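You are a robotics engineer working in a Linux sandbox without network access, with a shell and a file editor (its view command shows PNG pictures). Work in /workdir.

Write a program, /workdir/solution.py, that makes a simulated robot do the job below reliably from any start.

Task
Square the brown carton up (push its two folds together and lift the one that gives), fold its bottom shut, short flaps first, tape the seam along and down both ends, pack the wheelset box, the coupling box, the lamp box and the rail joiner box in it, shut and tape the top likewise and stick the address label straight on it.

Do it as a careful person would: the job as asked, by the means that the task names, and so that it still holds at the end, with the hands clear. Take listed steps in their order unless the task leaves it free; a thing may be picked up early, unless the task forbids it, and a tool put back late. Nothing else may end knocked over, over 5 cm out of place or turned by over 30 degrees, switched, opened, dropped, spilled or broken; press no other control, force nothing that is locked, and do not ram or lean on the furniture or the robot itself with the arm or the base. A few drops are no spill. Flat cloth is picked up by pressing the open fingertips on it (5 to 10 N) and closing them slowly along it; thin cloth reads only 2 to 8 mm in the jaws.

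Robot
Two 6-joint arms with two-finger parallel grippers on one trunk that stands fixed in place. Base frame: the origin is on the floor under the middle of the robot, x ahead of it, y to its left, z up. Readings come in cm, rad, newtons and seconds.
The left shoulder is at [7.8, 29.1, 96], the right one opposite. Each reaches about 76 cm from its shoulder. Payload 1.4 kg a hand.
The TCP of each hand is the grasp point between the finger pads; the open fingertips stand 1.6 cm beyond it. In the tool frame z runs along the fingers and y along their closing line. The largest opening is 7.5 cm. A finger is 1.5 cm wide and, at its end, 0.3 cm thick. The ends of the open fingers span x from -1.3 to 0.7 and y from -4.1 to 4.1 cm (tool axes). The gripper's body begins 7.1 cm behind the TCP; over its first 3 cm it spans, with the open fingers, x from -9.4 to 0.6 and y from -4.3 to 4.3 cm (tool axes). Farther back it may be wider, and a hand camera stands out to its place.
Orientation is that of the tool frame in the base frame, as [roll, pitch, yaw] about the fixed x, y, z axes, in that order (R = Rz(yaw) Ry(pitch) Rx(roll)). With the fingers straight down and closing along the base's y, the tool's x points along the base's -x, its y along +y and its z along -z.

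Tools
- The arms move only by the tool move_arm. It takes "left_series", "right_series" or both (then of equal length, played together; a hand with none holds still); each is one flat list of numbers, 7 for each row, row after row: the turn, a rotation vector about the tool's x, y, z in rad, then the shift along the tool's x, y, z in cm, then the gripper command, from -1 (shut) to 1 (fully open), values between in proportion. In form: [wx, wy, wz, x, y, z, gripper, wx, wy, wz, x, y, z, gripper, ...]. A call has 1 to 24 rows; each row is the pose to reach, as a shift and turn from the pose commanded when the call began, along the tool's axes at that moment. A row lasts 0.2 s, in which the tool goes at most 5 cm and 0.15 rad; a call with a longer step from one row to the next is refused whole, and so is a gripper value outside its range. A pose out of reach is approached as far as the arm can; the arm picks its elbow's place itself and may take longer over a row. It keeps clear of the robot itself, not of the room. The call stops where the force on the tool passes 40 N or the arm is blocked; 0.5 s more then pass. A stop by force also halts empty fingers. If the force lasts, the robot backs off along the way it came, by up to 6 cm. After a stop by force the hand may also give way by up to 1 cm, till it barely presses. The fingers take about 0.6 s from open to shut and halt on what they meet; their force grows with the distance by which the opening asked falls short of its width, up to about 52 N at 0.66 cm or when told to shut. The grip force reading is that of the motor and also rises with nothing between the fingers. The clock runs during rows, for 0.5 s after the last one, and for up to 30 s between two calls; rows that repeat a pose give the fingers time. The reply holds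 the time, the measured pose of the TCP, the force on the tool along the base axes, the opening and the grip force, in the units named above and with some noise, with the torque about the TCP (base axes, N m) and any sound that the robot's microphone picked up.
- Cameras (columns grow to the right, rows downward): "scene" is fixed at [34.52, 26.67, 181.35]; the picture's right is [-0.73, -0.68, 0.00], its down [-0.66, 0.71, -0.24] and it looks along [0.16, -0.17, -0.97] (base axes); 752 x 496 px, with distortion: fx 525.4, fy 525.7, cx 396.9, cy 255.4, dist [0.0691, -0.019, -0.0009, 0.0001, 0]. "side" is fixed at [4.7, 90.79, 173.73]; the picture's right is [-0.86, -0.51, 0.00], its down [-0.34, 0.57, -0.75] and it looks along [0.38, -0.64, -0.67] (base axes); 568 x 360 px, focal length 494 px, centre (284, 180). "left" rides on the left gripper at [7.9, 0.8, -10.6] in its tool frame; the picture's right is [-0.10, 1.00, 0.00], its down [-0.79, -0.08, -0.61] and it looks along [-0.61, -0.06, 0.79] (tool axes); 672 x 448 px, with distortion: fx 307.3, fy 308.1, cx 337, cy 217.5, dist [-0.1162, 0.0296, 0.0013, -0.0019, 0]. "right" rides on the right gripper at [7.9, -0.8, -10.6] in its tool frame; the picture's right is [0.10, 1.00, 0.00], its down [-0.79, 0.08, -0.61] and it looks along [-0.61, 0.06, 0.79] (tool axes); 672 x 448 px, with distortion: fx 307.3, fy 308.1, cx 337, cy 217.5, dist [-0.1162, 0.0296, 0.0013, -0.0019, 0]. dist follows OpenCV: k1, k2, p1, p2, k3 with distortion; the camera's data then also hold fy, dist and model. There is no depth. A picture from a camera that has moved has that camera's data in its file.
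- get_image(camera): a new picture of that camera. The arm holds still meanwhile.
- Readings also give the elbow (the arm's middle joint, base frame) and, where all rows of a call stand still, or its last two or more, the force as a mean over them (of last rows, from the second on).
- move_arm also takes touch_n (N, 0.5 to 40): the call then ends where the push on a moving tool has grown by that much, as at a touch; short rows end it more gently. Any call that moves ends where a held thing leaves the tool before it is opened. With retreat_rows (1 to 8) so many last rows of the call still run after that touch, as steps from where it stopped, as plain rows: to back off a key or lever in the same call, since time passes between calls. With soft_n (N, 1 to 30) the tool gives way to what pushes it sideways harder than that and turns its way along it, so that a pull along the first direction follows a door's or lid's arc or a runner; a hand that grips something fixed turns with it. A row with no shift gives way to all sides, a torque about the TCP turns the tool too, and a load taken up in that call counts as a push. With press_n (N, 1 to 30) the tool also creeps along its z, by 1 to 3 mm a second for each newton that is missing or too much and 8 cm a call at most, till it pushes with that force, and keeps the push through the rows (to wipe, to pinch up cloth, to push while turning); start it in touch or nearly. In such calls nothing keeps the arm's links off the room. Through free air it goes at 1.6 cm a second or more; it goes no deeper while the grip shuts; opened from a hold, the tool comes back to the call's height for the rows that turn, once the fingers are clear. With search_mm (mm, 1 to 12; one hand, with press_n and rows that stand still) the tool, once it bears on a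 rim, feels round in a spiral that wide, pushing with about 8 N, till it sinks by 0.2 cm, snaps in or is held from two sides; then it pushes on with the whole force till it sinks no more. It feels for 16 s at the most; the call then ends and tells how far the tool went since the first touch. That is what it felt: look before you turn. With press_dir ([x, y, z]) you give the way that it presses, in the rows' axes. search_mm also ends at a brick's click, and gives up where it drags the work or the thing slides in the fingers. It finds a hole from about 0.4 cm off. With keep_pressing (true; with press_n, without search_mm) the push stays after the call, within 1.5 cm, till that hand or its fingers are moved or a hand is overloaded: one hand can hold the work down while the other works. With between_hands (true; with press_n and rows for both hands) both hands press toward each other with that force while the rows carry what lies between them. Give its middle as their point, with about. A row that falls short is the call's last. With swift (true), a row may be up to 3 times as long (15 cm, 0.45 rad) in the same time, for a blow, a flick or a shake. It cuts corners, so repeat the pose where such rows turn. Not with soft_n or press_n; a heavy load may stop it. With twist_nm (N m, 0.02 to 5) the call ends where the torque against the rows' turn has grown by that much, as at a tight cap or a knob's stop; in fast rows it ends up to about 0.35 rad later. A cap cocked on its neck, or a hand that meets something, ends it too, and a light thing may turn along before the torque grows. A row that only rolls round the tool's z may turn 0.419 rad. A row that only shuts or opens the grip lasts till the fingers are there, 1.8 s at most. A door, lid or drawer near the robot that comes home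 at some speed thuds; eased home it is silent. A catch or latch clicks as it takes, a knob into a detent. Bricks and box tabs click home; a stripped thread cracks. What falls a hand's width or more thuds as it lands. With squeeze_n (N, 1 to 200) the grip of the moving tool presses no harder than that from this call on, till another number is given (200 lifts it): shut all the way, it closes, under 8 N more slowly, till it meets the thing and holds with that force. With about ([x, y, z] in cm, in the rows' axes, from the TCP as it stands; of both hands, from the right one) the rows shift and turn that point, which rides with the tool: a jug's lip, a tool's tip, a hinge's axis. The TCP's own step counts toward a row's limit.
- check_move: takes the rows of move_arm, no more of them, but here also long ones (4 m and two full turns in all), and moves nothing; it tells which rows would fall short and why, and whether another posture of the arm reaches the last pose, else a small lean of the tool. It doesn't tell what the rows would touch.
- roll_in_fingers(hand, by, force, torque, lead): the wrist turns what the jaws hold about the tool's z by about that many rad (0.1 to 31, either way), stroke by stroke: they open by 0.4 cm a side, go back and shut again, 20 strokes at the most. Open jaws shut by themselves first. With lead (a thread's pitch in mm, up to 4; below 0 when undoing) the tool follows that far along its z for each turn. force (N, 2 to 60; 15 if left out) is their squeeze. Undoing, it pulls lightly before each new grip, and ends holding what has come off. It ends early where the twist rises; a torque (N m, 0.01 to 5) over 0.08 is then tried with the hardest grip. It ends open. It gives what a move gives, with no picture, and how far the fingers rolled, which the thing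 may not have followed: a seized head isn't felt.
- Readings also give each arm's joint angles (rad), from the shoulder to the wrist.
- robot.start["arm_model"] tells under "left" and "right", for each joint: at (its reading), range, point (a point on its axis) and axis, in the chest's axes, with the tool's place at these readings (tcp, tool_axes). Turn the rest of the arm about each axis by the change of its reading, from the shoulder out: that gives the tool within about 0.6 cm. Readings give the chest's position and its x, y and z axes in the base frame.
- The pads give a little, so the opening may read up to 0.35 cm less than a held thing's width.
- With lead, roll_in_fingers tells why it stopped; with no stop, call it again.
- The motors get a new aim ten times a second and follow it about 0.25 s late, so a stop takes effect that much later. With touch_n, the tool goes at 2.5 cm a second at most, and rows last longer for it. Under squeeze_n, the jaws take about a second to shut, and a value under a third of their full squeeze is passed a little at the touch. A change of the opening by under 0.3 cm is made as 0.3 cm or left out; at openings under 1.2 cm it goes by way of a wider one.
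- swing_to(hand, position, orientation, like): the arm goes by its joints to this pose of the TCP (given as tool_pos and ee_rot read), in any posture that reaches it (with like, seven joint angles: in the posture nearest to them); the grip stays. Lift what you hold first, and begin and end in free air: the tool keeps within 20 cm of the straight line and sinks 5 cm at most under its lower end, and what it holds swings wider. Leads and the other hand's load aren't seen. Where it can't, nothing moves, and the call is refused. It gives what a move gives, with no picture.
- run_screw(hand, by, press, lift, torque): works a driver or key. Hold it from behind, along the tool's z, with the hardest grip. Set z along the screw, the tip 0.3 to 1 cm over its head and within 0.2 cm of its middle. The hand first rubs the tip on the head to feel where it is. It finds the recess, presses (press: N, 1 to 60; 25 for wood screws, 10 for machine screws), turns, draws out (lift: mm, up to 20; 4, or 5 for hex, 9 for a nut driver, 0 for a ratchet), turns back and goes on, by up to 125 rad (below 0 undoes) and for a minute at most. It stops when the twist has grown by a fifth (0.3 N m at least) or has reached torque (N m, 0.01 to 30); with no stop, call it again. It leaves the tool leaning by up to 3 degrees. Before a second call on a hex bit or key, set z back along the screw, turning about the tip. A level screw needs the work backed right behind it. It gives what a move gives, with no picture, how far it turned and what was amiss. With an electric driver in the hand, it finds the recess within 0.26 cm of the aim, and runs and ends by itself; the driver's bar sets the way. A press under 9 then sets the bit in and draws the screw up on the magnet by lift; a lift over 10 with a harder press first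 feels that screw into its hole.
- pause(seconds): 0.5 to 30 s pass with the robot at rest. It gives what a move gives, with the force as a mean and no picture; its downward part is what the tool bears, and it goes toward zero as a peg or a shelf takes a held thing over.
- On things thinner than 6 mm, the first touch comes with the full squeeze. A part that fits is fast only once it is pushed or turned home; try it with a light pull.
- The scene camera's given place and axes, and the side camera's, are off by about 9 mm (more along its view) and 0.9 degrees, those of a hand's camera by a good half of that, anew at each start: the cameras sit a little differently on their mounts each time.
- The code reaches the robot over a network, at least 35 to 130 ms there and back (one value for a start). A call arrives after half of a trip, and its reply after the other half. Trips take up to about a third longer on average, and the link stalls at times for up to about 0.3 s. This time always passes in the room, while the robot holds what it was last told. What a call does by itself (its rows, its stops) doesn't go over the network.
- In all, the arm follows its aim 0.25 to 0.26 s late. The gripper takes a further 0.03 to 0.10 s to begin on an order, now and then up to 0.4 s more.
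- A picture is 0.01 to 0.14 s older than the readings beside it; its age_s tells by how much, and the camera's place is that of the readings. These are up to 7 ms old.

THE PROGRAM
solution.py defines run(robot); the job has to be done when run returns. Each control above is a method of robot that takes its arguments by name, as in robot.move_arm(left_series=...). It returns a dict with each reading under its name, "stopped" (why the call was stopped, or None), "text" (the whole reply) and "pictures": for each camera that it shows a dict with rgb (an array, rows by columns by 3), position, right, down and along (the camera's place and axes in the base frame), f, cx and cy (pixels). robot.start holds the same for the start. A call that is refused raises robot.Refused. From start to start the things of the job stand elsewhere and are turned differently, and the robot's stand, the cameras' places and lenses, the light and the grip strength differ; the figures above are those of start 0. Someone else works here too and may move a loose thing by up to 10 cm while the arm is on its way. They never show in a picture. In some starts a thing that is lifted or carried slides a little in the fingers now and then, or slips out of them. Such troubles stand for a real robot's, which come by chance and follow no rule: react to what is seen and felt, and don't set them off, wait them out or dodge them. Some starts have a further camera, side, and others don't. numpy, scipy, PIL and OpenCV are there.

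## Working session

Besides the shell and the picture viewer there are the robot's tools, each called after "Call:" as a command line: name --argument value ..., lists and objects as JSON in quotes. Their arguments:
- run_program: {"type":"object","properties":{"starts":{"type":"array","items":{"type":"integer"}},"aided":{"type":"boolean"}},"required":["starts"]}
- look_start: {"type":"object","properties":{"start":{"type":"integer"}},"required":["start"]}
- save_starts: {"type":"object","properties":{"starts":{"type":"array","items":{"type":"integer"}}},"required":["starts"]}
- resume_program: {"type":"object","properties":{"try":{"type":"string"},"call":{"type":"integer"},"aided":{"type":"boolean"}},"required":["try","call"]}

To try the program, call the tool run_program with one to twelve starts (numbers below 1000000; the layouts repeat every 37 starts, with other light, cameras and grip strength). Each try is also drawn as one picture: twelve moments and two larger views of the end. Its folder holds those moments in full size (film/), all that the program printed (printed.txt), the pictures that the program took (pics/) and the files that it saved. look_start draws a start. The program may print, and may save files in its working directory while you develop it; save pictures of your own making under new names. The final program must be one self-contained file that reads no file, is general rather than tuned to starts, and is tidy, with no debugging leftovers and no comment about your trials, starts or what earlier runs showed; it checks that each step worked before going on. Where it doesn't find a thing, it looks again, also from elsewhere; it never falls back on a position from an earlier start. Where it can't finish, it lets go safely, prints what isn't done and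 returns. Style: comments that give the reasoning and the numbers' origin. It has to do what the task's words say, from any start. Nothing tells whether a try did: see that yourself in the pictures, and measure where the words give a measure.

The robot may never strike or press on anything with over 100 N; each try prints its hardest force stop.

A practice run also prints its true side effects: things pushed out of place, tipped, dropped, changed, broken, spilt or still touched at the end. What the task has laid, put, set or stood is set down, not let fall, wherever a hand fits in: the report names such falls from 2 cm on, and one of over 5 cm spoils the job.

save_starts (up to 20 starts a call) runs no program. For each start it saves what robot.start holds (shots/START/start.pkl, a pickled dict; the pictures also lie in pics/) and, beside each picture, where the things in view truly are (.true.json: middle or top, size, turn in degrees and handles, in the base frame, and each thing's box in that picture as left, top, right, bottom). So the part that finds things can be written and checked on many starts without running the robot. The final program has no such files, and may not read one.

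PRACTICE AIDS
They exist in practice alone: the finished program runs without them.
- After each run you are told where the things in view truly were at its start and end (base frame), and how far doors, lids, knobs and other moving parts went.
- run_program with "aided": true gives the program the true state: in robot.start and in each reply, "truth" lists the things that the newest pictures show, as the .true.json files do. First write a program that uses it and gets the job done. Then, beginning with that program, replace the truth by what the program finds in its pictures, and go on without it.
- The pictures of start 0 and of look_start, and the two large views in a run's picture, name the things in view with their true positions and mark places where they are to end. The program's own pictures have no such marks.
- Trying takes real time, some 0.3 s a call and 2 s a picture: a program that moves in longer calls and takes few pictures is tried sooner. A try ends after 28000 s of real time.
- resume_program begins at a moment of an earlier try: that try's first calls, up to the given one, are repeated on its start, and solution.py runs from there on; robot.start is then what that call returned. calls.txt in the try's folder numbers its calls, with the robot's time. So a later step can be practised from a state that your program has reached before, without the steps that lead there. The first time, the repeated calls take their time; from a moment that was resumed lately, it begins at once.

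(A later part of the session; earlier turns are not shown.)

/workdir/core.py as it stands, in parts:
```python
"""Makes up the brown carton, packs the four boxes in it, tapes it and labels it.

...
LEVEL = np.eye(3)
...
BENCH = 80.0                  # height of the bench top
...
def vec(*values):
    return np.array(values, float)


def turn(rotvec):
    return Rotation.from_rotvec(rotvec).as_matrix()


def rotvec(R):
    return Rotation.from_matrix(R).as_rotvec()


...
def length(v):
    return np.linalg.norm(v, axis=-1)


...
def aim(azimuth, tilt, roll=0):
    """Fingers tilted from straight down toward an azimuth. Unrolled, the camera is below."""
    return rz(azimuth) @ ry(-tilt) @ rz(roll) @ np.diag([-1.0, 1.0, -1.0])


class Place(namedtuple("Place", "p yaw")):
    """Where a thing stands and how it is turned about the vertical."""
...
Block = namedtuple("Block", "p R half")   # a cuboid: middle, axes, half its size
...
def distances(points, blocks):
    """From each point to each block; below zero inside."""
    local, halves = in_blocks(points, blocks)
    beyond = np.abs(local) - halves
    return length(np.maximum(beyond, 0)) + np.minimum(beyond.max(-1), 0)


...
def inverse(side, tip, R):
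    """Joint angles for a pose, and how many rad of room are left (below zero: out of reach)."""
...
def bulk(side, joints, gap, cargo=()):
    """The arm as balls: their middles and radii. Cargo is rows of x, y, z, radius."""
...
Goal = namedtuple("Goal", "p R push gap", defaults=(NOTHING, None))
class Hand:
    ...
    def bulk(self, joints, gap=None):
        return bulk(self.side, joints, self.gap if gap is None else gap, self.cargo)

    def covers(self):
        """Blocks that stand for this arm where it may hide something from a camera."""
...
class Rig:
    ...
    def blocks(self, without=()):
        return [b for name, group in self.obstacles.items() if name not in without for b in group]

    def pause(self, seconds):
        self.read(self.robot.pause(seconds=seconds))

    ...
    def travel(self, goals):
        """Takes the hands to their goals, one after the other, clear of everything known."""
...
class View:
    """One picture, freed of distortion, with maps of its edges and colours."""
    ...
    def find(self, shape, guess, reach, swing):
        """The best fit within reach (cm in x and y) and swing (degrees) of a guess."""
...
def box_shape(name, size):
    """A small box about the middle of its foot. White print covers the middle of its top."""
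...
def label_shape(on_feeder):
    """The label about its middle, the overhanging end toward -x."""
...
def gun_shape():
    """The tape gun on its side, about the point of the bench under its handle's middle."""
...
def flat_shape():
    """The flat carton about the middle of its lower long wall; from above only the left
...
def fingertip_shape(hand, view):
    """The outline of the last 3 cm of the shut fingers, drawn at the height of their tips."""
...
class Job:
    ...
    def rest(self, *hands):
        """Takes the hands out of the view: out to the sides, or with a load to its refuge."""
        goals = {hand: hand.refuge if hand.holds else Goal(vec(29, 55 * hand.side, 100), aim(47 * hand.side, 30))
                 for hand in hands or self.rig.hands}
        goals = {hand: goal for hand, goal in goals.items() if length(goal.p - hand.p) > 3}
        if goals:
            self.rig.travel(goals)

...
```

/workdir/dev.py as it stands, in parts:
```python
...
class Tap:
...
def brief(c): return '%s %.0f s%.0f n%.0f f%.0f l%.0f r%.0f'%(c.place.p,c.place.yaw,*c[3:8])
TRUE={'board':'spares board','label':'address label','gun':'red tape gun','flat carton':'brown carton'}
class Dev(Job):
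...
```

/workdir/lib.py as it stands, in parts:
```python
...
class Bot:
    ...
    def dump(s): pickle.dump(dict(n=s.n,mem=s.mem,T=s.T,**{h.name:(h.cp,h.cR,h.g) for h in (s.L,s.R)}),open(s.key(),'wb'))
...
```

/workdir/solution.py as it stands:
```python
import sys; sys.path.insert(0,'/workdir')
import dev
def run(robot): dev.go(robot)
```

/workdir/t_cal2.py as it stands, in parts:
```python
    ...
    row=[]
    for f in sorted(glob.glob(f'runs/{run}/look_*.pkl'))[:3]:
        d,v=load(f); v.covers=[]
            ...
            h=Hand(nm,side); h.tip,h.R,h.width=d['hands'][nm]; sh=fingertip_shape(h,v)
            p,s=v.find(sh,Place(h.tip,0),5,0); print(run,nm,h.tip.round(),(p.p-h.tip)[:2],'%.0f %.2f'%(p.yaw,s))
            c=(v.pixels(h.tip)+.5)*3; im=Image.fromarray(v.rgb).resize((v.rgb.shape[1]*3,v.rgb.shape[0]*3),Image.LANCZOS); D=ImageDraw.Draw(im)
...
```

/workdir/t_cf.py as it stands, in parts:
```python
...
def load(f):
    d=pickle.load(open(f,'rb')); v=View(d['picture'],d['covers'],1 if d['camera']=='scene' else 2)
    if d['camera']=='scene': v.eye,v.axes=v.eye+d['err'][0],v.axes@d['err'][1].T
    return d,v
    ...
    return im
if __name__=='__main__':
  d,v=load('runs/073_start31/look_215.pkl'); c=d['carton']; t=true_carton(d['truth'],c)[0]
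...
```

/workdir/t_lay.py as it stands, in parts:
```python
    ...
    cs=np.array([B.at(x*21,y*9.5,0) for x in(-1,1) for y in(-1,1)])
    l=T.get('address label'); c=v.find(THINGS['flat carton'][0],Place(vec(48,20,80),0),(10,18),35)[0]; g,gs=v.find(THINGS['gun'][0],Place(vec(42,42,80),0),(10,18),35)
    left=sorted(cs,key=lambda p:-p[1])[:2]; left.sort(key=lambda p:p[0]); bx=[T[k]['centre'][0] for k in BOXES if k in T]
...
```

View /workdir/v/m.png

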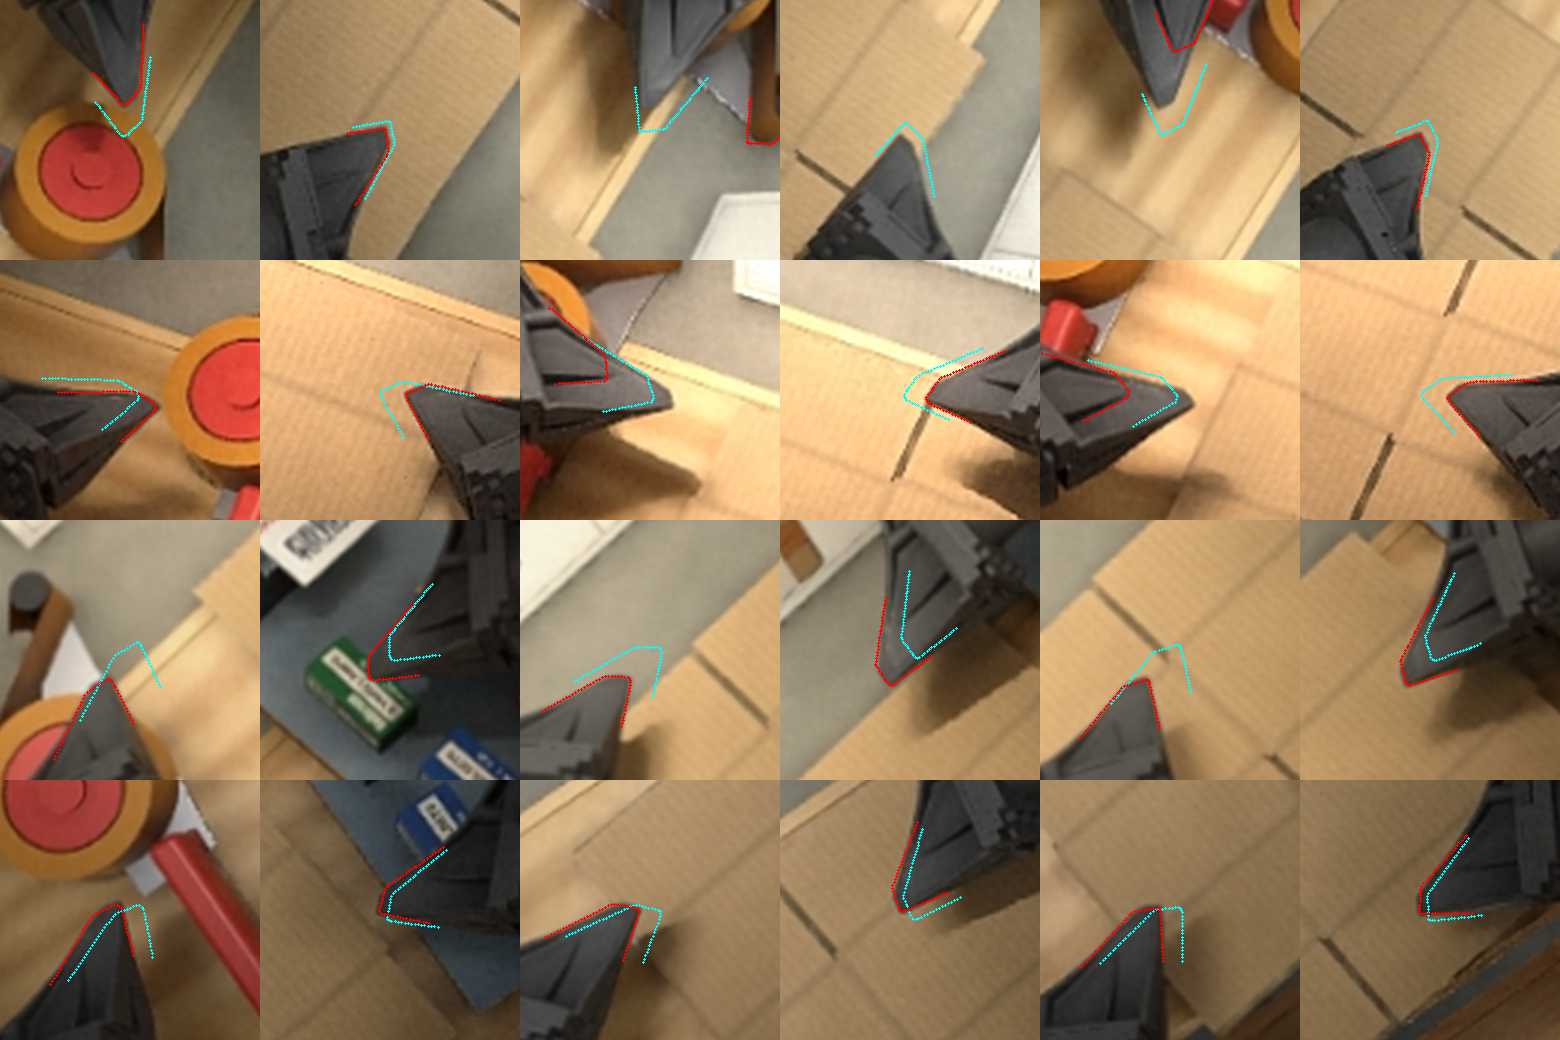

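```bash
cd /workdir; cat > t_cal3.py <<'E'
import sys,glob,pickle; from t_cf import *
def raw(f):
    d=pickle.load(open(f,'rb')); return d,View(d['picture'],d['covers'],1)
def solve(pts,rays,eye,sig):
    terms, misses = [np.eye(6)], [np.zeros(6)]
    for tip, ray in zip(pts, rays):
        across = np.eye(3) - np.outer(ray, ray); swung = np.cross(np.eye(3), ray).T * length(tip - eye)
        terms.append(np.hstack([across * 0.7, swung * np.radians(0.5)]) / sig); misses.append(across @ (tip - eye) / sig)
    e = np.linalg.lstsq(np.vstack(terms), np.hstack(misses), rcond=None)[0]
    return e[:3]*.7,turn(e[3:]*np.radians(.5))
def true_cam(d,v):
    T=d['truth']; P=[];Rr=[]
    for k,t in T.items():
        c=vec(*t['centre']) if 'centre' in t else None
        if k in BOXES: sh=box_shape(k,BOXES[k][1]); pl=Place(c-Z*BOXES[k][1][2]/2,t['yaw'])
        elif k=='address label': sh=label_shape(True); pl=Place(c,t['yaw']+90)
        elif k=='brown carton': sh=flat_shape(); pl=Place(c*(1,1,0)+80*Z,t['yaw']+90)
        elif k=='red tape gun': sh=gun_shape(); pl=Place(vec(*t['handles'][0][:2],80),t['yaw'])
        else: continue
        p,s=v.find(sh,pl,3,0); P.append(pl.p); Rr.append((p.p-v.eye)/length(p.p-v.eye))
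    err=solve(P,Rr,v.eye,.1); res=[]
    for p,r in zip(P,Rr):
        r=err[1]@r; e=v.eye+err[0]; res.append((e+r*(p-e)[2]/r[2]-p)[:2])
    return err,np.abs(res).max()
def fix(v,err): v.eye,v.axes=v.eye+err[0],v.axes@err[1].T
if __name__=='__main__':
  for run in sys.argv[1:]:
    fs=sorted(glob.glob(f'runs/{run}/look_*.pkl')); d,bg=raw(fs[3]); err,res=true_cam(d,bg); print(run,'eye',bg.eye,err[0],np.degrees(rotvec(err[1])),'res %.2f'%res)
    for f in fs[:3]:
        d,v=raw(f); fix(v,err); v.covers=[]
        ch=np.abs(cv2.GaussianBlur(np.log(v.rgb+15.)-np.log(bg.rgb+15.),(0,0),.8)).max(-1)
        m=(np.clip(ch*5-.5,0,1)*np.clip((.4-v.saturation)*6,0,1)).astype(np.float32); v.colours['dark']=m; v.colours['light']=1-m
        for nm,side in(('left',1),('right',-1)):
            h=Hand(nm,side); h.tip,h.R,h.width=d['hands'][nm]; sh=fingertip_shape(h,v)
            p,s=v.find(sh,Place(h.tip,0),0,0); print('   ',nm,h.tip.round(),(p.p-h.tip)[:2],'%.0f %.2f'%(p.yaw,s),'tool',(p.p-h.tip)@h.R)
E
python3 t_cal3.py 077_start5 077_start20 077_start1 077_start12 $(cd runs; ls -d 06[2-9]* | while read r; do [ -f $r/look_003.pkl ] && echo $r; done | tail -1)
```

```text
077_start5 eye [ 44.2 -20.7 184.1] [-0.1  0.2 -1.2] [-0.1 -0.2  0. ] res 0.27
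    left [50. 38. 93.] [-1.1  1.4] 4 1.07 tool [-1.   0.5 -1.3]
    right [ 48. -10.  93.] [ 0.1 -0.6] -3 1.10 tool [-0.5 -0.1 -0.3]
    left [52. 22. 93.] [-0.9  1. ] 8 0.93 tool [-0.   0.5 -1.3]
    right [52.  6. 93.] [ 0.2 -1.3] 1 1.10 tool [-0.5 -0.5 -1.1]
    left [44. 20. 93.] [-1.   1.1] 5 1.08 tool [-0.4  0.5 -1.3]
    right [42.  4. 93.] [ 0.2 -1.2] 0 1.11 tool [-0.8 -0.4 -0.9]
077_start20 eye [ 19.3 -14.5 182.6] [-0.4  0.5  0.7] [0.5 0.4 0.1] res 0.19
    left [50. 38. 93.] [-1.   0.8] 2 1.02 tool [-0.5  0.4 -1.1]
    right [ 48. -10.  93.] [-0.4 -0.1] -2 1.09 tool [ 0.2 -0.1 -0.3]
    left [52. 22. 93.] [-0.7  0.7] 3 1.02 tool [ 0.1  0.4 -0.9]
    right [52.  6. 93.] [-0.4  0.1] 1 1.06 tool [0.4 0.  0. ]
    left [44. 20. 93.] [-0.9  0.9] 6 1.06 tool [-0.3  0.4 -1.1]
    right [42.  4. 93.] [-0.5 -0. ] -0 1.09 tool [ 0.4 -0.1 -0.3]
077_start1 eye [  8.8  34.4 206.6] [ 0.5 -1.3 -1.5] [-0.5 -0.  -0.5] res 0.19
    left [50. 38. 93.] [-0.3 -0.2] 3 1.05 tool [ 0.3  0.1 -0.3]
    right [ 48. -10.  93.] [-0.3 -0.4] -2 0.94 tool [-0.1 -0.2 -0.4]
    left [52. 22. 93.] [-0.1 -0.1] -1 1.08 tool [ 0.2 -0.   0. ]
    right [52.  6. 93.] [-0.3 -0. ] -1 1.04 tool [ 0.3 -0.  -0.1]
    left [44. 20. 93.] [-0.2  0.3] 0 1.08 tool [-0.1  0.1 -0.3]
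    right [42.  4. 93.] [-0.1 -0.2] -3 1.06 tool [-0.  -0.1 -0.2]
077_start12 eye [ 34.7   3.8 186.4] [-0.2 -0.4 -0.9] [-0.2  0.2  0. ] res 0.12
    left [50. 38. 93.] [-0.1  0. ] 3 1.07 tool [ 0.   0.  -0.1]
    right [ 48. -10.  93.] [-0.1 -0.5] -4 0.96 tool [-0.3 -0.2 -0.4]
    left [52. 22. 93.] [0.  0.1] 2 1.08 tool [-0.1  0.  -0.1]
    right [52.  6. 93.] [ 0.  -0.4] -3 1.10 tool [-0.1 -0.2 -0.4]
    left [44. 20. 93.] [-0.   0.2] 2 1.09 tool [-0.1  0.  -0.1]
    right [42.  4. 93.] [-0.  -0.6] -6 1.08 tool [-0.3 -0.2 -0.5]
063_start31 eye [ 28.4   8.7 178.9] [-0.  -0.2 -0.8] [0.2 0.1 0.2] res 0.17
    left [50. 38. 93.] [-0.3 -0. ] 2 1.05 tool [ 0.1  0.1 -0.3]
    right [ 48. -10.  93.] [0.3 0. ] -4 0.84 tool [-0.2  0.1  0.2]
    left [52. 22. 93.] [-0.1  0.1] 2 1.07 tool [ 0.   0.1 -0.2]
    right [52.  6. 93.] [0.2 0.1] -2 1.07 tool [-0.1  0.   0.1]
    left [44. 20. 93.] [-0.2  0.3] 4 1.07 tool [-0.1  0.1 -0.3]
    right [42.  4. 93.] [ 0.3 -0.3] -3 1.07 tool [-0.4 -0.1 -0.1]
```

```bash
cd /workdir; ls shots/5/pics; python3 - <<'E'
import json,glob
for f in sorted(glob.glob('/workdir/shots/5/pics/*.true.json'))[:3]:
    d=json.load(open(f)); print(f,[k for k in d if k!='things'])
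    for t in d['things'][:7]: print('  ',{k:v for k,v in t.items()})
E
```

```text
000_left.json
000_left.png
000_left.true.json
000_right.json
000_right.png
000_right.true.json
000_scene.json
000_scene.png
000_scene.true.json
000_side.json
000_side.png
000_side.true.json
/workdir/shots/5/pics/000_left.true.json ['time_s']
   {'name': 'brown carton', 'centre': [43.0, 7.3, 80.2], 'size': [21.0, 9.1, 0.4], 'yaw': -93.0, 'tilt': 0, 'foot_top_z': [80.0, 80.3], 'box': [127, 154, 253, 195]}
   {'name': 'wheelset box', 'centre': [40.0, -22.7, 83.1], 'size': [7.0, 4.0, 3.4], 'yaw': 0.0, 'tilt': 0, 'foot_top_z': [81.4, 84.8], 'box': [-13, 199, 1, 222]}
   {'name': 'brown carton inside', 'top': [39.0, 7.6, 87.6], 'size': [19.8, 13.3], 'yaw': -93.0}
   {'name': 'coupling box', 'centre': [39.9, -32.1, 82.6], 'size': [6.2, 4.2, 2.4], 'yaw': 2.0, 'tilt': 0, 'foot_top_z': [81.4, 83.8]}
   {'name': 'lamp box', 'centre': [50.3, -22.7, 82.8], 'size': [7.2, 3.6, 2.8], 'yaw': -2.0, 'tilt': 0, 'foot_top_z': [81.4, 84.2], 'box': [-13, 229, 46, 273]}
   {'name': 'rail joiner box', 'centre': [50.0, -32.1, 82.7], 'size': [5.2, 3.6, 2.6], 'yaw': -2.0, 'tilt': 0, 'foot_top_z': [81.4, 84.0], 'box': [-13, 251, -6, 264]}
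   {'name': 'address label', 'centre': [62.0, -27.5, 88.9], 'size': [7.6, 11.4, 0.0], 'yaw': -90.0, 'tilt': 0, 'foot_top_z': [88.8, 89.0], 'box': [-13, 306, 58, 344]}
/workdir/shots/5/pics/000_right.true.json ['time_s']
   {'name': 'brown carton', 'centre': [43.0, 7.3, 80.2], 'size': [21.0, 9.1, 0.4], 'yaw': -93.0, 'tilt': 0, 'foot_top_z': [80.0, 80.3]}
   {'name': 'wheelset box', 'centre': [40.0, -22.7, 83.1], 'size': [7.0, 4.0, 3.4], 'yaw': 0.0, 'tilt': 0, 'foot_top_z': [81.4, 84.8], 'box': [472, 199, 526, 253]}
   {'name': 'brown carton inside', 'top': [39.0, 7.6, 87.6], 'size': [19.8, 13.3], 'yaw': -93.0}
   {'name': 'coupling box', 'centre': [39.9, -32.1, 82.6], 'size': [6.2, 4.2, 2.4], 'yaw': 2.0, 'tilt': 0, 'foot_top_z': [81.4, 83.8], 'box': [421, 199, 458, 239]}
   {'name': 'lamp box', 'centre': [50.3, -22.7, 82.8], 'size': [7.2, 3.6, 2.8], 'yaw': -2.0, 'tilt': 0, 'foot_top_z': [81.4, 84.2], 'box': [464, 252, 494, 279]}
   {'name': 'rail joiner box', 'centre': [50.0, -32.1, 82.7], 'size': [5.2, 3.6, 2.6], 'yaw': -2.0, 'tilt': 0, 'foot_top_z': [81.4, 84.0]}
   {'name': 'address label', 'centre': [62.0, -27.5, 88.9], 'size': [7.6, 11.4, 0.0], 'yaw': -90.0, 'tilt': 0, 'foot_top_z': [88.8, 89.0]}
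/workdir/shots/5/pics/000_scene.true.json ['time_s']
   {'name': 'brown carton', 'centre': [43.0, 7.3, 80.2], 'size': [21.0, 9.1, 0.4], 'yaw': -93.0, 'tilt': 0, 'foot_top_z': [80.0, 80.3]}
   {'name': 'wheelset box', 'centre': [40.0, -22.7, 83.1], 'size': [7.0, 4.0, 3.4], 'yaw': 0.0, 'tilt': 0, 'foot_top_z': [81.4, 84.8], 'box': [354, 311, 394, 347]}
   {'name': 'brown carton inside', 'top': [39.0, 7.6, 87.6], 'size': [19.8, 13.3], 'yaw': -93.0}
   {'name': 'coupling box', 'centre': [39.9, -32.1, 82.6], 'size': [6.2, 4.2, 2.4], 'yaw': 2.0, 'tilt': 0, 'foot_top_z': [81.4, 83.8], 'box': [329, 351, 367, 386]}
   {'name': 'lamp box', 'centre': [50.3, -22.7, 82.8], 'size': [7.2, 3.6, 2.8], 'yaw': -2.0, 'tilt': 0, 'foot_top_z': [81.4, 84.2], 'box': [397, 339, 436, 375]}
   {'name': 'rail joiner box', 'centre': [50.0, -32.1, 82.7], 'size': [5.2, 3.6, 2.6], 'yaw': -2.0, 'tilt': 0, 'foot_top_z': [81.4, 84.0], 'box': [374, 380, 406, 413]}
   {'name': 'address label', 'centre': [62.0, -27.5, 88.9], 'size': [7.6, 11.4, 0.0], 'yaw': -90.0, 'tilt': 0, 'foot_top_z': [88.8, 89.0], 'box': [420, 380, 493, 452]}
```

```bash
cd /workdir; cat > x3.py <<'E'
"true hand poses: pictures at many postures"
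from dev import *
def run(robot):
    tap=Tap(robot); job=Job(tap); rig=job.rig
    rig.obstacles = {"bench": [Block(vec(100, 0, BENCH - 20), LEVEL, vec(73, 200, 20))],"trunk": [Block(vec(0, 0, 66.5), LEVEL, vec(15, 45, 20))],
                     "card": [Block(vec(80, 25, 95), LEVEL, vec(15, 27, 15))],"unseen": [Block(vec(65, 0, BENCH), LEVEL, vec(35, 70, 9))]}
    rng=np.random.default_rng(1); data=[]
    def snap(cams):
        d={k:tap.last[k] for k in tap.last if k.startswith(('left_','right_'))}; d['pics']={}; d['hands']={h.name:(h.tip,h.R,h.width) for h in rig.hands}; d['covers']=job.left.covers()+job.right.covers()
        for c in cams:
            try: d['pics'][c]=tap.get_image(camera=c)['pictures'][c]
            except robot.Refused: pass
        d['truth']=dict(tap.T); data.append(d)
    job.rest(); snap(('scene','side'))
    while len(data)<27:
        goals={}
        for h in rig.hands:
            while True:
                g=Goal(vec(rng.uniform(36,55),rng.uniform(12,45) if h.side>0 else rng.uniform(-25,5),rng.uniform(92,103)),aim(-h.side*rng.uniform(-30,85),rng.uniform(10,88),rng.uniform(-180,180)),gap=0)
                q,m=inverse(h.side,g.p,g.R)
                if m>.1:
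                    mid,rad=h.bulk(q,0)
                    if (distances(mid,rig.blocks())-rad[:,None]).min()>2.5 and mid[:,0][:-8].min()>20: break
            goals[h]=g
        try: rig.travel(goals); rig.pause(.5)
        except Snag as e: continue
        snap(('scene','side','left','right'))
    pickle.dump(data,open('poses.pkl','wb'))
E
cp solution.py solution_dev.py; echo "import sys; sys.path.insert(0,'/workdir')
import x3
def run(robot): x3.run(robot)" > solution.py
```

```text
(no output)
```

Call:
run_program --starts '[5,20,7,22]' --aided true

```text
start 5: the program ran to its end; ended at 231 s after 190 calls; force stops 0; side effects: none; picture: runs/078_start5/film.png
truly, at the start (base frame, cm): brown carton middle [43.0, 7.3, 80.2], turned -93.0 degrees; wheelset box middle [40.0, -22.7, 83.1], turned 0.0 degrees; brown carton inside top [39.0, 7.6, 87.6], turned -93.0 degrees; coupling box middle [39.9, -32.1, 82.6], turned 2.0 degrees; lamp box middle [50.3, -22.7, 82.8], turned -2.0 degrees; rail joiner box middle [50.0, -32.1, 82.7], turned -2.0 degrees; address label middle [62.0, -27.5, 88.9], turned -90.0 degrees; red tape gun middle [46.3, 36.6, 82.9], turned 1.0 degrees; brown carton left bottom flap middle [35.3, 11.1, 80.8], turned to 0.0 degrees (shut 90.0, open 0.0); brown carton left wall middle [43.2, 10.6, 80.8], turned to 2.0 degrees (shut 90.0, open 0.0); brown carton front bottom flap middle [34.7, 7.8, 80.2], turned to 0.0 degrees (shut 90.0, open 0.0); brown carton left top flap middle [51.0, 10.1, 80.8], turned to 0.0 degrees (shut 90.0, open 0.0); brown carton front top flap middle [51.2, 6.8, 80.2], turned to 0.0 degrees (shut 90.0, open 0.0); spares board middle [51.0, -27.5, 80.7], turned -90.0 degrees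; brown carton back bottom flap middle [33.9, -6.6, 81.1], turned to 0.0 degrees (shut 90.0, open 0.0); brown carton back wall middle [42.1, -7.1, 81.1], turned to 178.0 degrees (shut 90.0, open 0.0)
truly, at the end (base frame, cm): brown carton middle [43.0, 7.3, 80.2], turned -93.0 degrees; wheelset box middle [40.0, -22.7, 83.1], turned 0.0 degrees; brown carton inside top [39.0, 7.6, 87.6], turned -93.0 degrees; coupling box middle [39.9, -32.1, 82.6], turned 2.0 degrees; lamp box middle [50.3, -22.7, 82.8], turned -2.0 degrees; rail joiner box middle [50.0, -32.1, 82.7], turned -2.0 degrees; address label middle [62.0, -27.5, 88.9], turned -90.0 degrees; red tape gun middle [46.3, 36.6, 82.9], turned 1.0 degrees; brown carton right wall middle [41.9, -10.4, 80.4], turned to 2.0 degrees (shut 90.0, open 0.0); brown carton right top flap middle [49.8, -10.8, 80.4], turned to -0.0 degrees (shut 90.0, open 0.0); brown carton back wall middle [42.1, -7.1, 81.1], turned to 178.0 degrees (shut 90.0, open 0.0); spares board middle [51.0, -27.5, 80.7], turned -90.0 degrees; brown carton back top flap middle [50.4, -7.6, 81.1], turned to 0.0 degrees (shut 90.0, open 0.0); brown carton left bottom flap middle [35.3, 11.1, 80.8], turned to 0.0 degrees (shut 90.0, open 0.0); brown carton back bottom flap middle [33.9, -6.6, 81.1], turned to 0.0 degrees (shut 90.0, open 0.0); brown carton left wall middle [43.2, 10.6, 80.8], turned to 2.0 degrees (shut 90.0, open 0.0)
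truly, parts that move: brown carton left bottom flap turns from 90 (shut) to 0 (open) degrees: 0 at the start, 0 to 0 on the way, 0 at the end; brown carton left wall turns from 90 (shut) to 0 (open) degrees: 2 at the start, 2 to 2 on the way, 2 at the end; brown carton front bottom flap turns from 90 (shut) to 0 (open) degrees: 0 at the start, 0 to 0 on the way, 0 at the end; brown carton left top flap turns from 90 (shut) to 0 (open) degrees: 0 at the start, 0 to 0 on the way, 0 at the end; brown carton front top flap turns from 90 (shut) to 0 (open) degrees: 0 at the start, 0 to 0 on the way, 0 at the end; brown carton back bottom flap turns from 90 (shut) to 0 (open) degrees: 0 at the start, 0 to 0 on the way, 0 at the end; brown carton back wall turns from 90 (shut) to 0 (open) degrees: 178 at the start, 178 to 178 on the way, 178 at the end; brown carton back top flap turns from 90 (shut) to 0 (open) degrees: 0 at the start, 0 to 0 on the way, 0 at the end

start 20: the program ran to its end; ended at 229 s after 190 calls; force stops 0; side effects: none; picture: runs/078_start20/film.png
truly, at the start (base frame, cm): brown carton middle [45.2, 13.0, 80.2], turned -92.0 degrees; wheelset box middle [46.0, -22.9, 83.1], turned -3.0 degrees; brown carton inside top [41.2, 13.1, 87.6], turned -92.0 degrees; coupling box middle [45.4, -32.3, 82.6], turned -1.0 degrees; lamp box middle [56.3, -23.4, 82.8], turned -5.0 degrees; rail joiner box middle [55.5, -32.8, 82.7], turned -5.0 degrees; address label middle [67.7, -28.8, 88.9], turned -93.0 degrees; brown carton left bottom flap middle [37.4, 16.5, 80.8], turned to 0.0 degrees (shut 90.0, open 0.0); brown carton front bottom flap middle [36.9, 13.3, 80.2], turned to 0.0 degrees (shut 90.0, open 0.0);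 brown carton left wall middle [45.3, 16.2, 80.8], turned to 2.0 degrees (shut 90.0, open 0.0); red tape gun middle [51.0, 36.2, 82.9], turned 4.0 degrees; brown carton left top flap middle [53.1, 16.0, 80.8], turned to 0.0 degrees (shut 90.0, open 0.0); brown carton front top flap middle [53.4, 12.7, 80.2], turned to 0.0 degrees (shut 90.0, open 0.0); brown carton back bottom flap middle [36.4, -1.2, 81.1], turned to 0.0 degrees (shut 90.0, open 0.0); brown carton back wall middle [44.6, -1.5, 81.1], turned to 178.0 degrees (shut 90.0, open 0.0); brown carton right bottom flap middle [36.7, -4.5, 80.4], turned to -0.0 degrees (shut 90.0, open 0.0)
truly, at the end (base frame, cm): brown carton middle [45.2, 13.0, 80.2], turned -92.0 degrees; wheelset box middle [46.0, -22.9, 83.1], turned -3.0 degrees; brown carton inside top [41.2, 13.1, 87.6], turned -92.0 degrees; coupling box middle [45.4, -32.3, 82.6], turned -1.0 degrees; lamp box middle [56.3, -23.4, 82.8], turned -5.0 degrees; rail joiner box middle [55.5, -32.8, 82.7], turned -5.0 degrees; address label middle [67.7, -28.8, 88.9], turned -93.0 degrees; brown carton left bottom flap middle [37.4, 16.5, 80.8], turned to 0.0 degrees (shut 90.0, open 0.0); brown carton left wall middle [45.3, 16.2, 80.8], turned to 2.0 degrees (shut 90.0, open 0.0); brown carton right wall middle [44.5, -4.8, 80.4], turned to 2.0 degrees (shut 90.0, open 0.0); brown carton front bottom flap middle [36.9, 13.3, 80.2], turned to 0.0 degrees (shut 90.0, open 0.0); red tape gun middle [51.0, 36.2, 82.9], turned 4.0 degrees; brown carton right top flap middle [52.4, -5.0, 80.4], turned to -0.0 degrees (shut 90.0, open 0.0); brown carton back wall middle [44.6, -1.5, 81.1], turned to 178.0 degrees (shut 90.0, open 0.0); spares board middle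 [56.8, -28.2, 80.7], turned -93.0 degrees; brown carton back bottom flap middle [36.4, -1.2, 81.1], turned to 0.0 degrees (shut 90.0, open 0.0)
truly, parts that move: brown carton left bottom flap turns from 90 (shut) to 0 (open) degrees: 0 at the start, 0 to 0 on the way, 0 at the end; brown carton front bottom flap turns from 90 (shut) to 0 (open) degrees: 0 at the start, 0 to 0 on the way, 0 at the end; brown carton left wall turns from 90 (shut) to 0 (open) degrees: 2 at the start, 2 to 2 on the way, 2 at the end; brown carton left top flap turns from 90 (shut) to 0 (open) degrees: 0 at the start, 0 to 0 on the way, 0 at the end; brown carton front top flap turns from 90 (shut) to 0 (open) degrees: 0 at the start, 0 to 0 on the way, 0 at the end; brown carton back bottom flap turns from 90 (shut) to 0 (open) degrees: 0 at the start, 0 to 0 on the way, 0 at the end; brown carton back wall turns from 90 (shut) to 0 (open) degrees: 178 at the start, 178 to 178 on the way, 178 at the end; brown carton right bottom flap turns from 90 (shut) to 0 (open) degrees: -0 at the start, -0 to -0 on the way, -0 at the end

start 7: the program ran to its end; ended at 235 s after 190 calls; force stops 0; side effects: none; picture: runs/078_start7/film.png
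truly, at the start (base frame, cm): brown carton middle [52.4, 20.8, 80.2], turned -105.0 degrees; wheelset box middle [51.7, -17.9, 83.1], turned 0.0 degrees; brown carton inside top [48.6, 21.8, 87.6], turned -105.0 degrees; coupling box middle [51.6, -27.3, 82.6], turned 2.0 degrees; lamp box middle [62.0, -17.9, 82.8], turned -2.0 degrees; rail joiner box middle [61.7, -27.3, 82.7], turned -2.0 degrees; address label middle [73.7, -22.6, 88.9], turned -90.0 degrees; brown carton back bottom flap middle [40.7, 9.0, 81.1], turned to 0.0 degrees (shut 90.0, open 0.0); brown carton right bottom flap middle [40.2, 5.7, 80.4], turned to -0.0 degrees (shut 90.0, open 0.0); brown carton front bottom flap middle [44.4, 23.0, 80.2], turned to 0.0 degrees (shut 90.0, open 0.0); brown carton left bottom flap middle [45.7, 26.0, 80.8], turned to 0.0 degrees (shut 90.0, open 0.0); brown carton back wall middle [48.7, 6.8, 81.1], turned to 178.0 degrees (shut 90.0, open 0.0); brown carton right wall middle [47.8, 3.6, 80.4], turned to 2.0 degrees (shut 90.0, open 0.0); brown carton left wall middle [53.3, 24.0, 80.8], turned to 2.0 degrees (shut 90.0, open 0.0); brown carton back top flap middle [56.6, 4.7, 81.1], turned to 0.0 degrees (shut 90.0, open 0.0); brown carton right top flap middle [55.4, 1.6, 80.4], turned to -0.0 degrees (shut 90.0, open 0.0)
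truly, at the end (base frame, cm): brown carton middle [52.4, 20.8, 80.2], turned -105.0 degrees; wheelset box middle [51.7, -17.9, 83.1], turned 0.0 degrees; brown carton inside top [48.6, 21.8, 87.6], turned -105.0 degrees; coupling box middle [51.6, -27.3, 82.6], turned 2.0 degrees; lamp box middle [62.0, -17.9, 82.8], turned -2.0 degrees; rail joiner box middle [61.7, -27.3, 82.7], turned -2.0 degrees; address label middle [73.7, -22.6, 88.9], turned -90.0 degrees; brown carton left bottom flap middle [45.7, 26.0, 80.8], turned to 0.0 degrees (shut 90.0, open 0.0); brown carton front bottom flap middle [44.4, 23.0, 80.2], turned to 0.0 degrees (shut 90.0, open 0.0); brown carton left wall middle [53.3, 24.0, 80.8], turned to 2.0 degrees (shut 90.0, open 0.0); brown carton back bottom flap middle [40.7, 9.0, 81.1], turned to 0.0 degrees (shut 90.0, open 0.0); spares board middle [62.7, -22.7, 80.7], turned -90.0 degrees; red tape gun middle [55.9, 41.9, 82.9], turned -3.0 degrees; brown carton back wall middle [48.7, 6.8, 81.1], turned to 178.0 degrees (shut 90.0, open 0.0); brown carton left top flap middle [60.9, 21.9, 80.8], turned to 0.0 degrees (shut 90.0, open 0.0); brown carton right wall middle [47.8, 3.6, 80.4], turned to 2.0 degrees (shut 90.0, open 0.0)
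truly, parts that move: brown carton back bottom flap turns from 90 (shut) to 0 (open) degrees: 0 at the start, 0 to 0 on the way, 0 at the end; brown carton right bottom flap turns from 90 (shut) to 0 (open) degrees: -0 at the start, -0 to -0 on the way, -0 at the end; brown carton front bottom flap turns from 90 (shut) to 0 (open) degrees: 0 at the start, 0 to 0 on the way, 0 at the end; brown carton left bottom flap turns from 90 (shut) to 0 (open) degrees: 0 at the start, 0 to 0 on the way, 0 at the end; brown carton back wall turns from 90 (shut) to 0 (open) degrees: 178 at the start, 178 to 178 on the way, 178 at the end; brown carton right wall turns from 90 (shut) to 0 (open) degrees: 2 at the start, 2 to 2 on the way, 2 at the end; brown carton left wall turns from 90 (shut) to 0 (open) degrees: 2 at the start, 2 to 2 on the way, 2 at the end; brown carton back top flap turns from 90 (shut) to 0 (open) degrees: 0 at the start, 0 to 0 on the way, 0 at the end

start 22: the program ran to its end; ended at 223 s after 190 calls; force stops 0; side effects: none; picture: runs/078_start22/film.png
truly, at the start (base frame, cm): brown carton middle [48.1, 21.7, 80.2], turned -108.0 degrees; wheelset box middle [47.7, -13.0, 83.1], turned -1.0 degrees; brown carton inside top [44.4, 22.9, 87.6], turned -108.0 degrees; coupling box middle [47.5, -22.4, 82.6], turned 1.0 degrees; lamp box middle [58.0, -13.1, 82.8], turned -3.0 degrees; rail joiner box middle [57.6, -22.5, 82.7], turned -3.0 degrees; address label middle [69.6, -18.1, 88.9], turned -91.0 degrees; brown carton back bottom flap middle [35.8, 10.5, 81.1], turned to 0.0 degrees (shut 90.0, open 0.0); brown carton right bottom flap middle [35.1, 7.3, 80.4], turned to -0.0 degrees (shut 90.0, open 0.0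); brown carton front bottom flap middle [40.3, 24.3, 80.2], turned to 0.0 degrees (shut 90.0, open 0.0); brown carton left bottom flap middle [41.7, 27.2, 80.8], turned to 0.0 degrees (shut 90.0, open 0.0); brown carton back wall middle [43.6, 7.9, 81.1], turned to 178.0 degrees (shut 90.0, open 0.0); brown carton right wall middle [42.6, 4.8, 80.4], turned to 2.0 degrees (shut 90.0, open 0.0); brown carton left wall middle [49.2, 24.8, 80.8], turned to 2.0 degrees (shut 90.0, open 0.0); brown carton back top flap middle [51.4, 5.3, 81.1], turned to 0.0 degrees (shut 90.0, open 0.0); brown carton right top flap middle [50.0, 2.3, 80.4], turned to -0.0 degrees (shut 90.0, open 0.0)
truly, at the end (base frame, cm): brown carton middle [48.1, 21.7, 80.2], turned -108.0 degrees; wheelset box middle [47.7, -13.0, 83.1], turned -1.0 degrees; brown carton inside top [44.4, 22.9, 87.6], turned -108.0 degrees; coupling box middle [47.5, -22.4, 82.6], turned 1.0 degrees; lamp box middle [58.0, -13.1, 82.8], turned -3.0 degrees; rail joiner box middle [57.6, -22.5, 82.7], turned -3.0 degrees; address label middle [69.6, -18.1, 88.9], turned -91.0 degrees; brown carton left bottom flap middle [41.7, 27.2, 80.8], turned to 0.0 degrees (shut 90.0, open 0.0); brown carton front bottom flap middle [40.3, 24.3, 80.2], turned to 0.0 degrees (shut 90.0, open 0.0); brown carton left wall middle [49.2, 24.8, 80.8], turned to 2.0 degrees (shut 90.0, open 0.0); spares board middle [58.6, -17.9, 80.7], turned -91.0 degrees; brown carton back bottom flap middle [35.8, 10.5, 81.1], turned to 0.0 degrees (shut 90.0, open 0.0); brown carton left top flap middle [56.6, 22.3, 80.8], turned to 0.0 degrees (shut 90.0, open 0.0); brown carton front top flap middle [56.0, 19.1, 80.2], turned to 0.0 degrees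 (shut 90.0, open 0.0); brown carton back wall middle [43.6, 7.9, 81.1], turned to 178.0 degrees (shut 90.0, open 0.0); red tape gun middle [50.9, 46.3, 82.9], turned -4.0 degrees
truly, parts that move: brown carton back bottom flap turns from 90 (shut) to 0 (open) degrees: 0 at the start, 0 to 0 on the way, 0 at the end; brown carton right bottom flap turns from 90 (shut) to 0 (open) degrees: -0 at the start, -0 to -0 on the way, -0 at the end; brown carton front bottom flap turns from 90 (shut) to 0 (open) degrees: 0 at the start, 0 to 0 on the way, 0 at the end; brown carton left bottom flap turns from 90 (shut) to 0 (open) degrees: 0 at the start, 0 to 0 on the way, 0 at the end; brown carton back wall turns from 90 (shut) to 0 (open) degrees: 178 at the start, 178 to 178 on the way, 178 at the end; brown carton right wall turns from 90 (shut) to 0 (open) degrees: 2 at the start, 2 to 2 on the way, 2 at the end; brown carton left wall turns from 90 (shut) to 0 (open) degrees: 2 at the start, 2 to 2 on the way, 2 at the end; brown carton back top flap turns from 90 (shut) to 0 (open) degrees: 0 at the start, 0 to 0 on the way, 0 at the end
```

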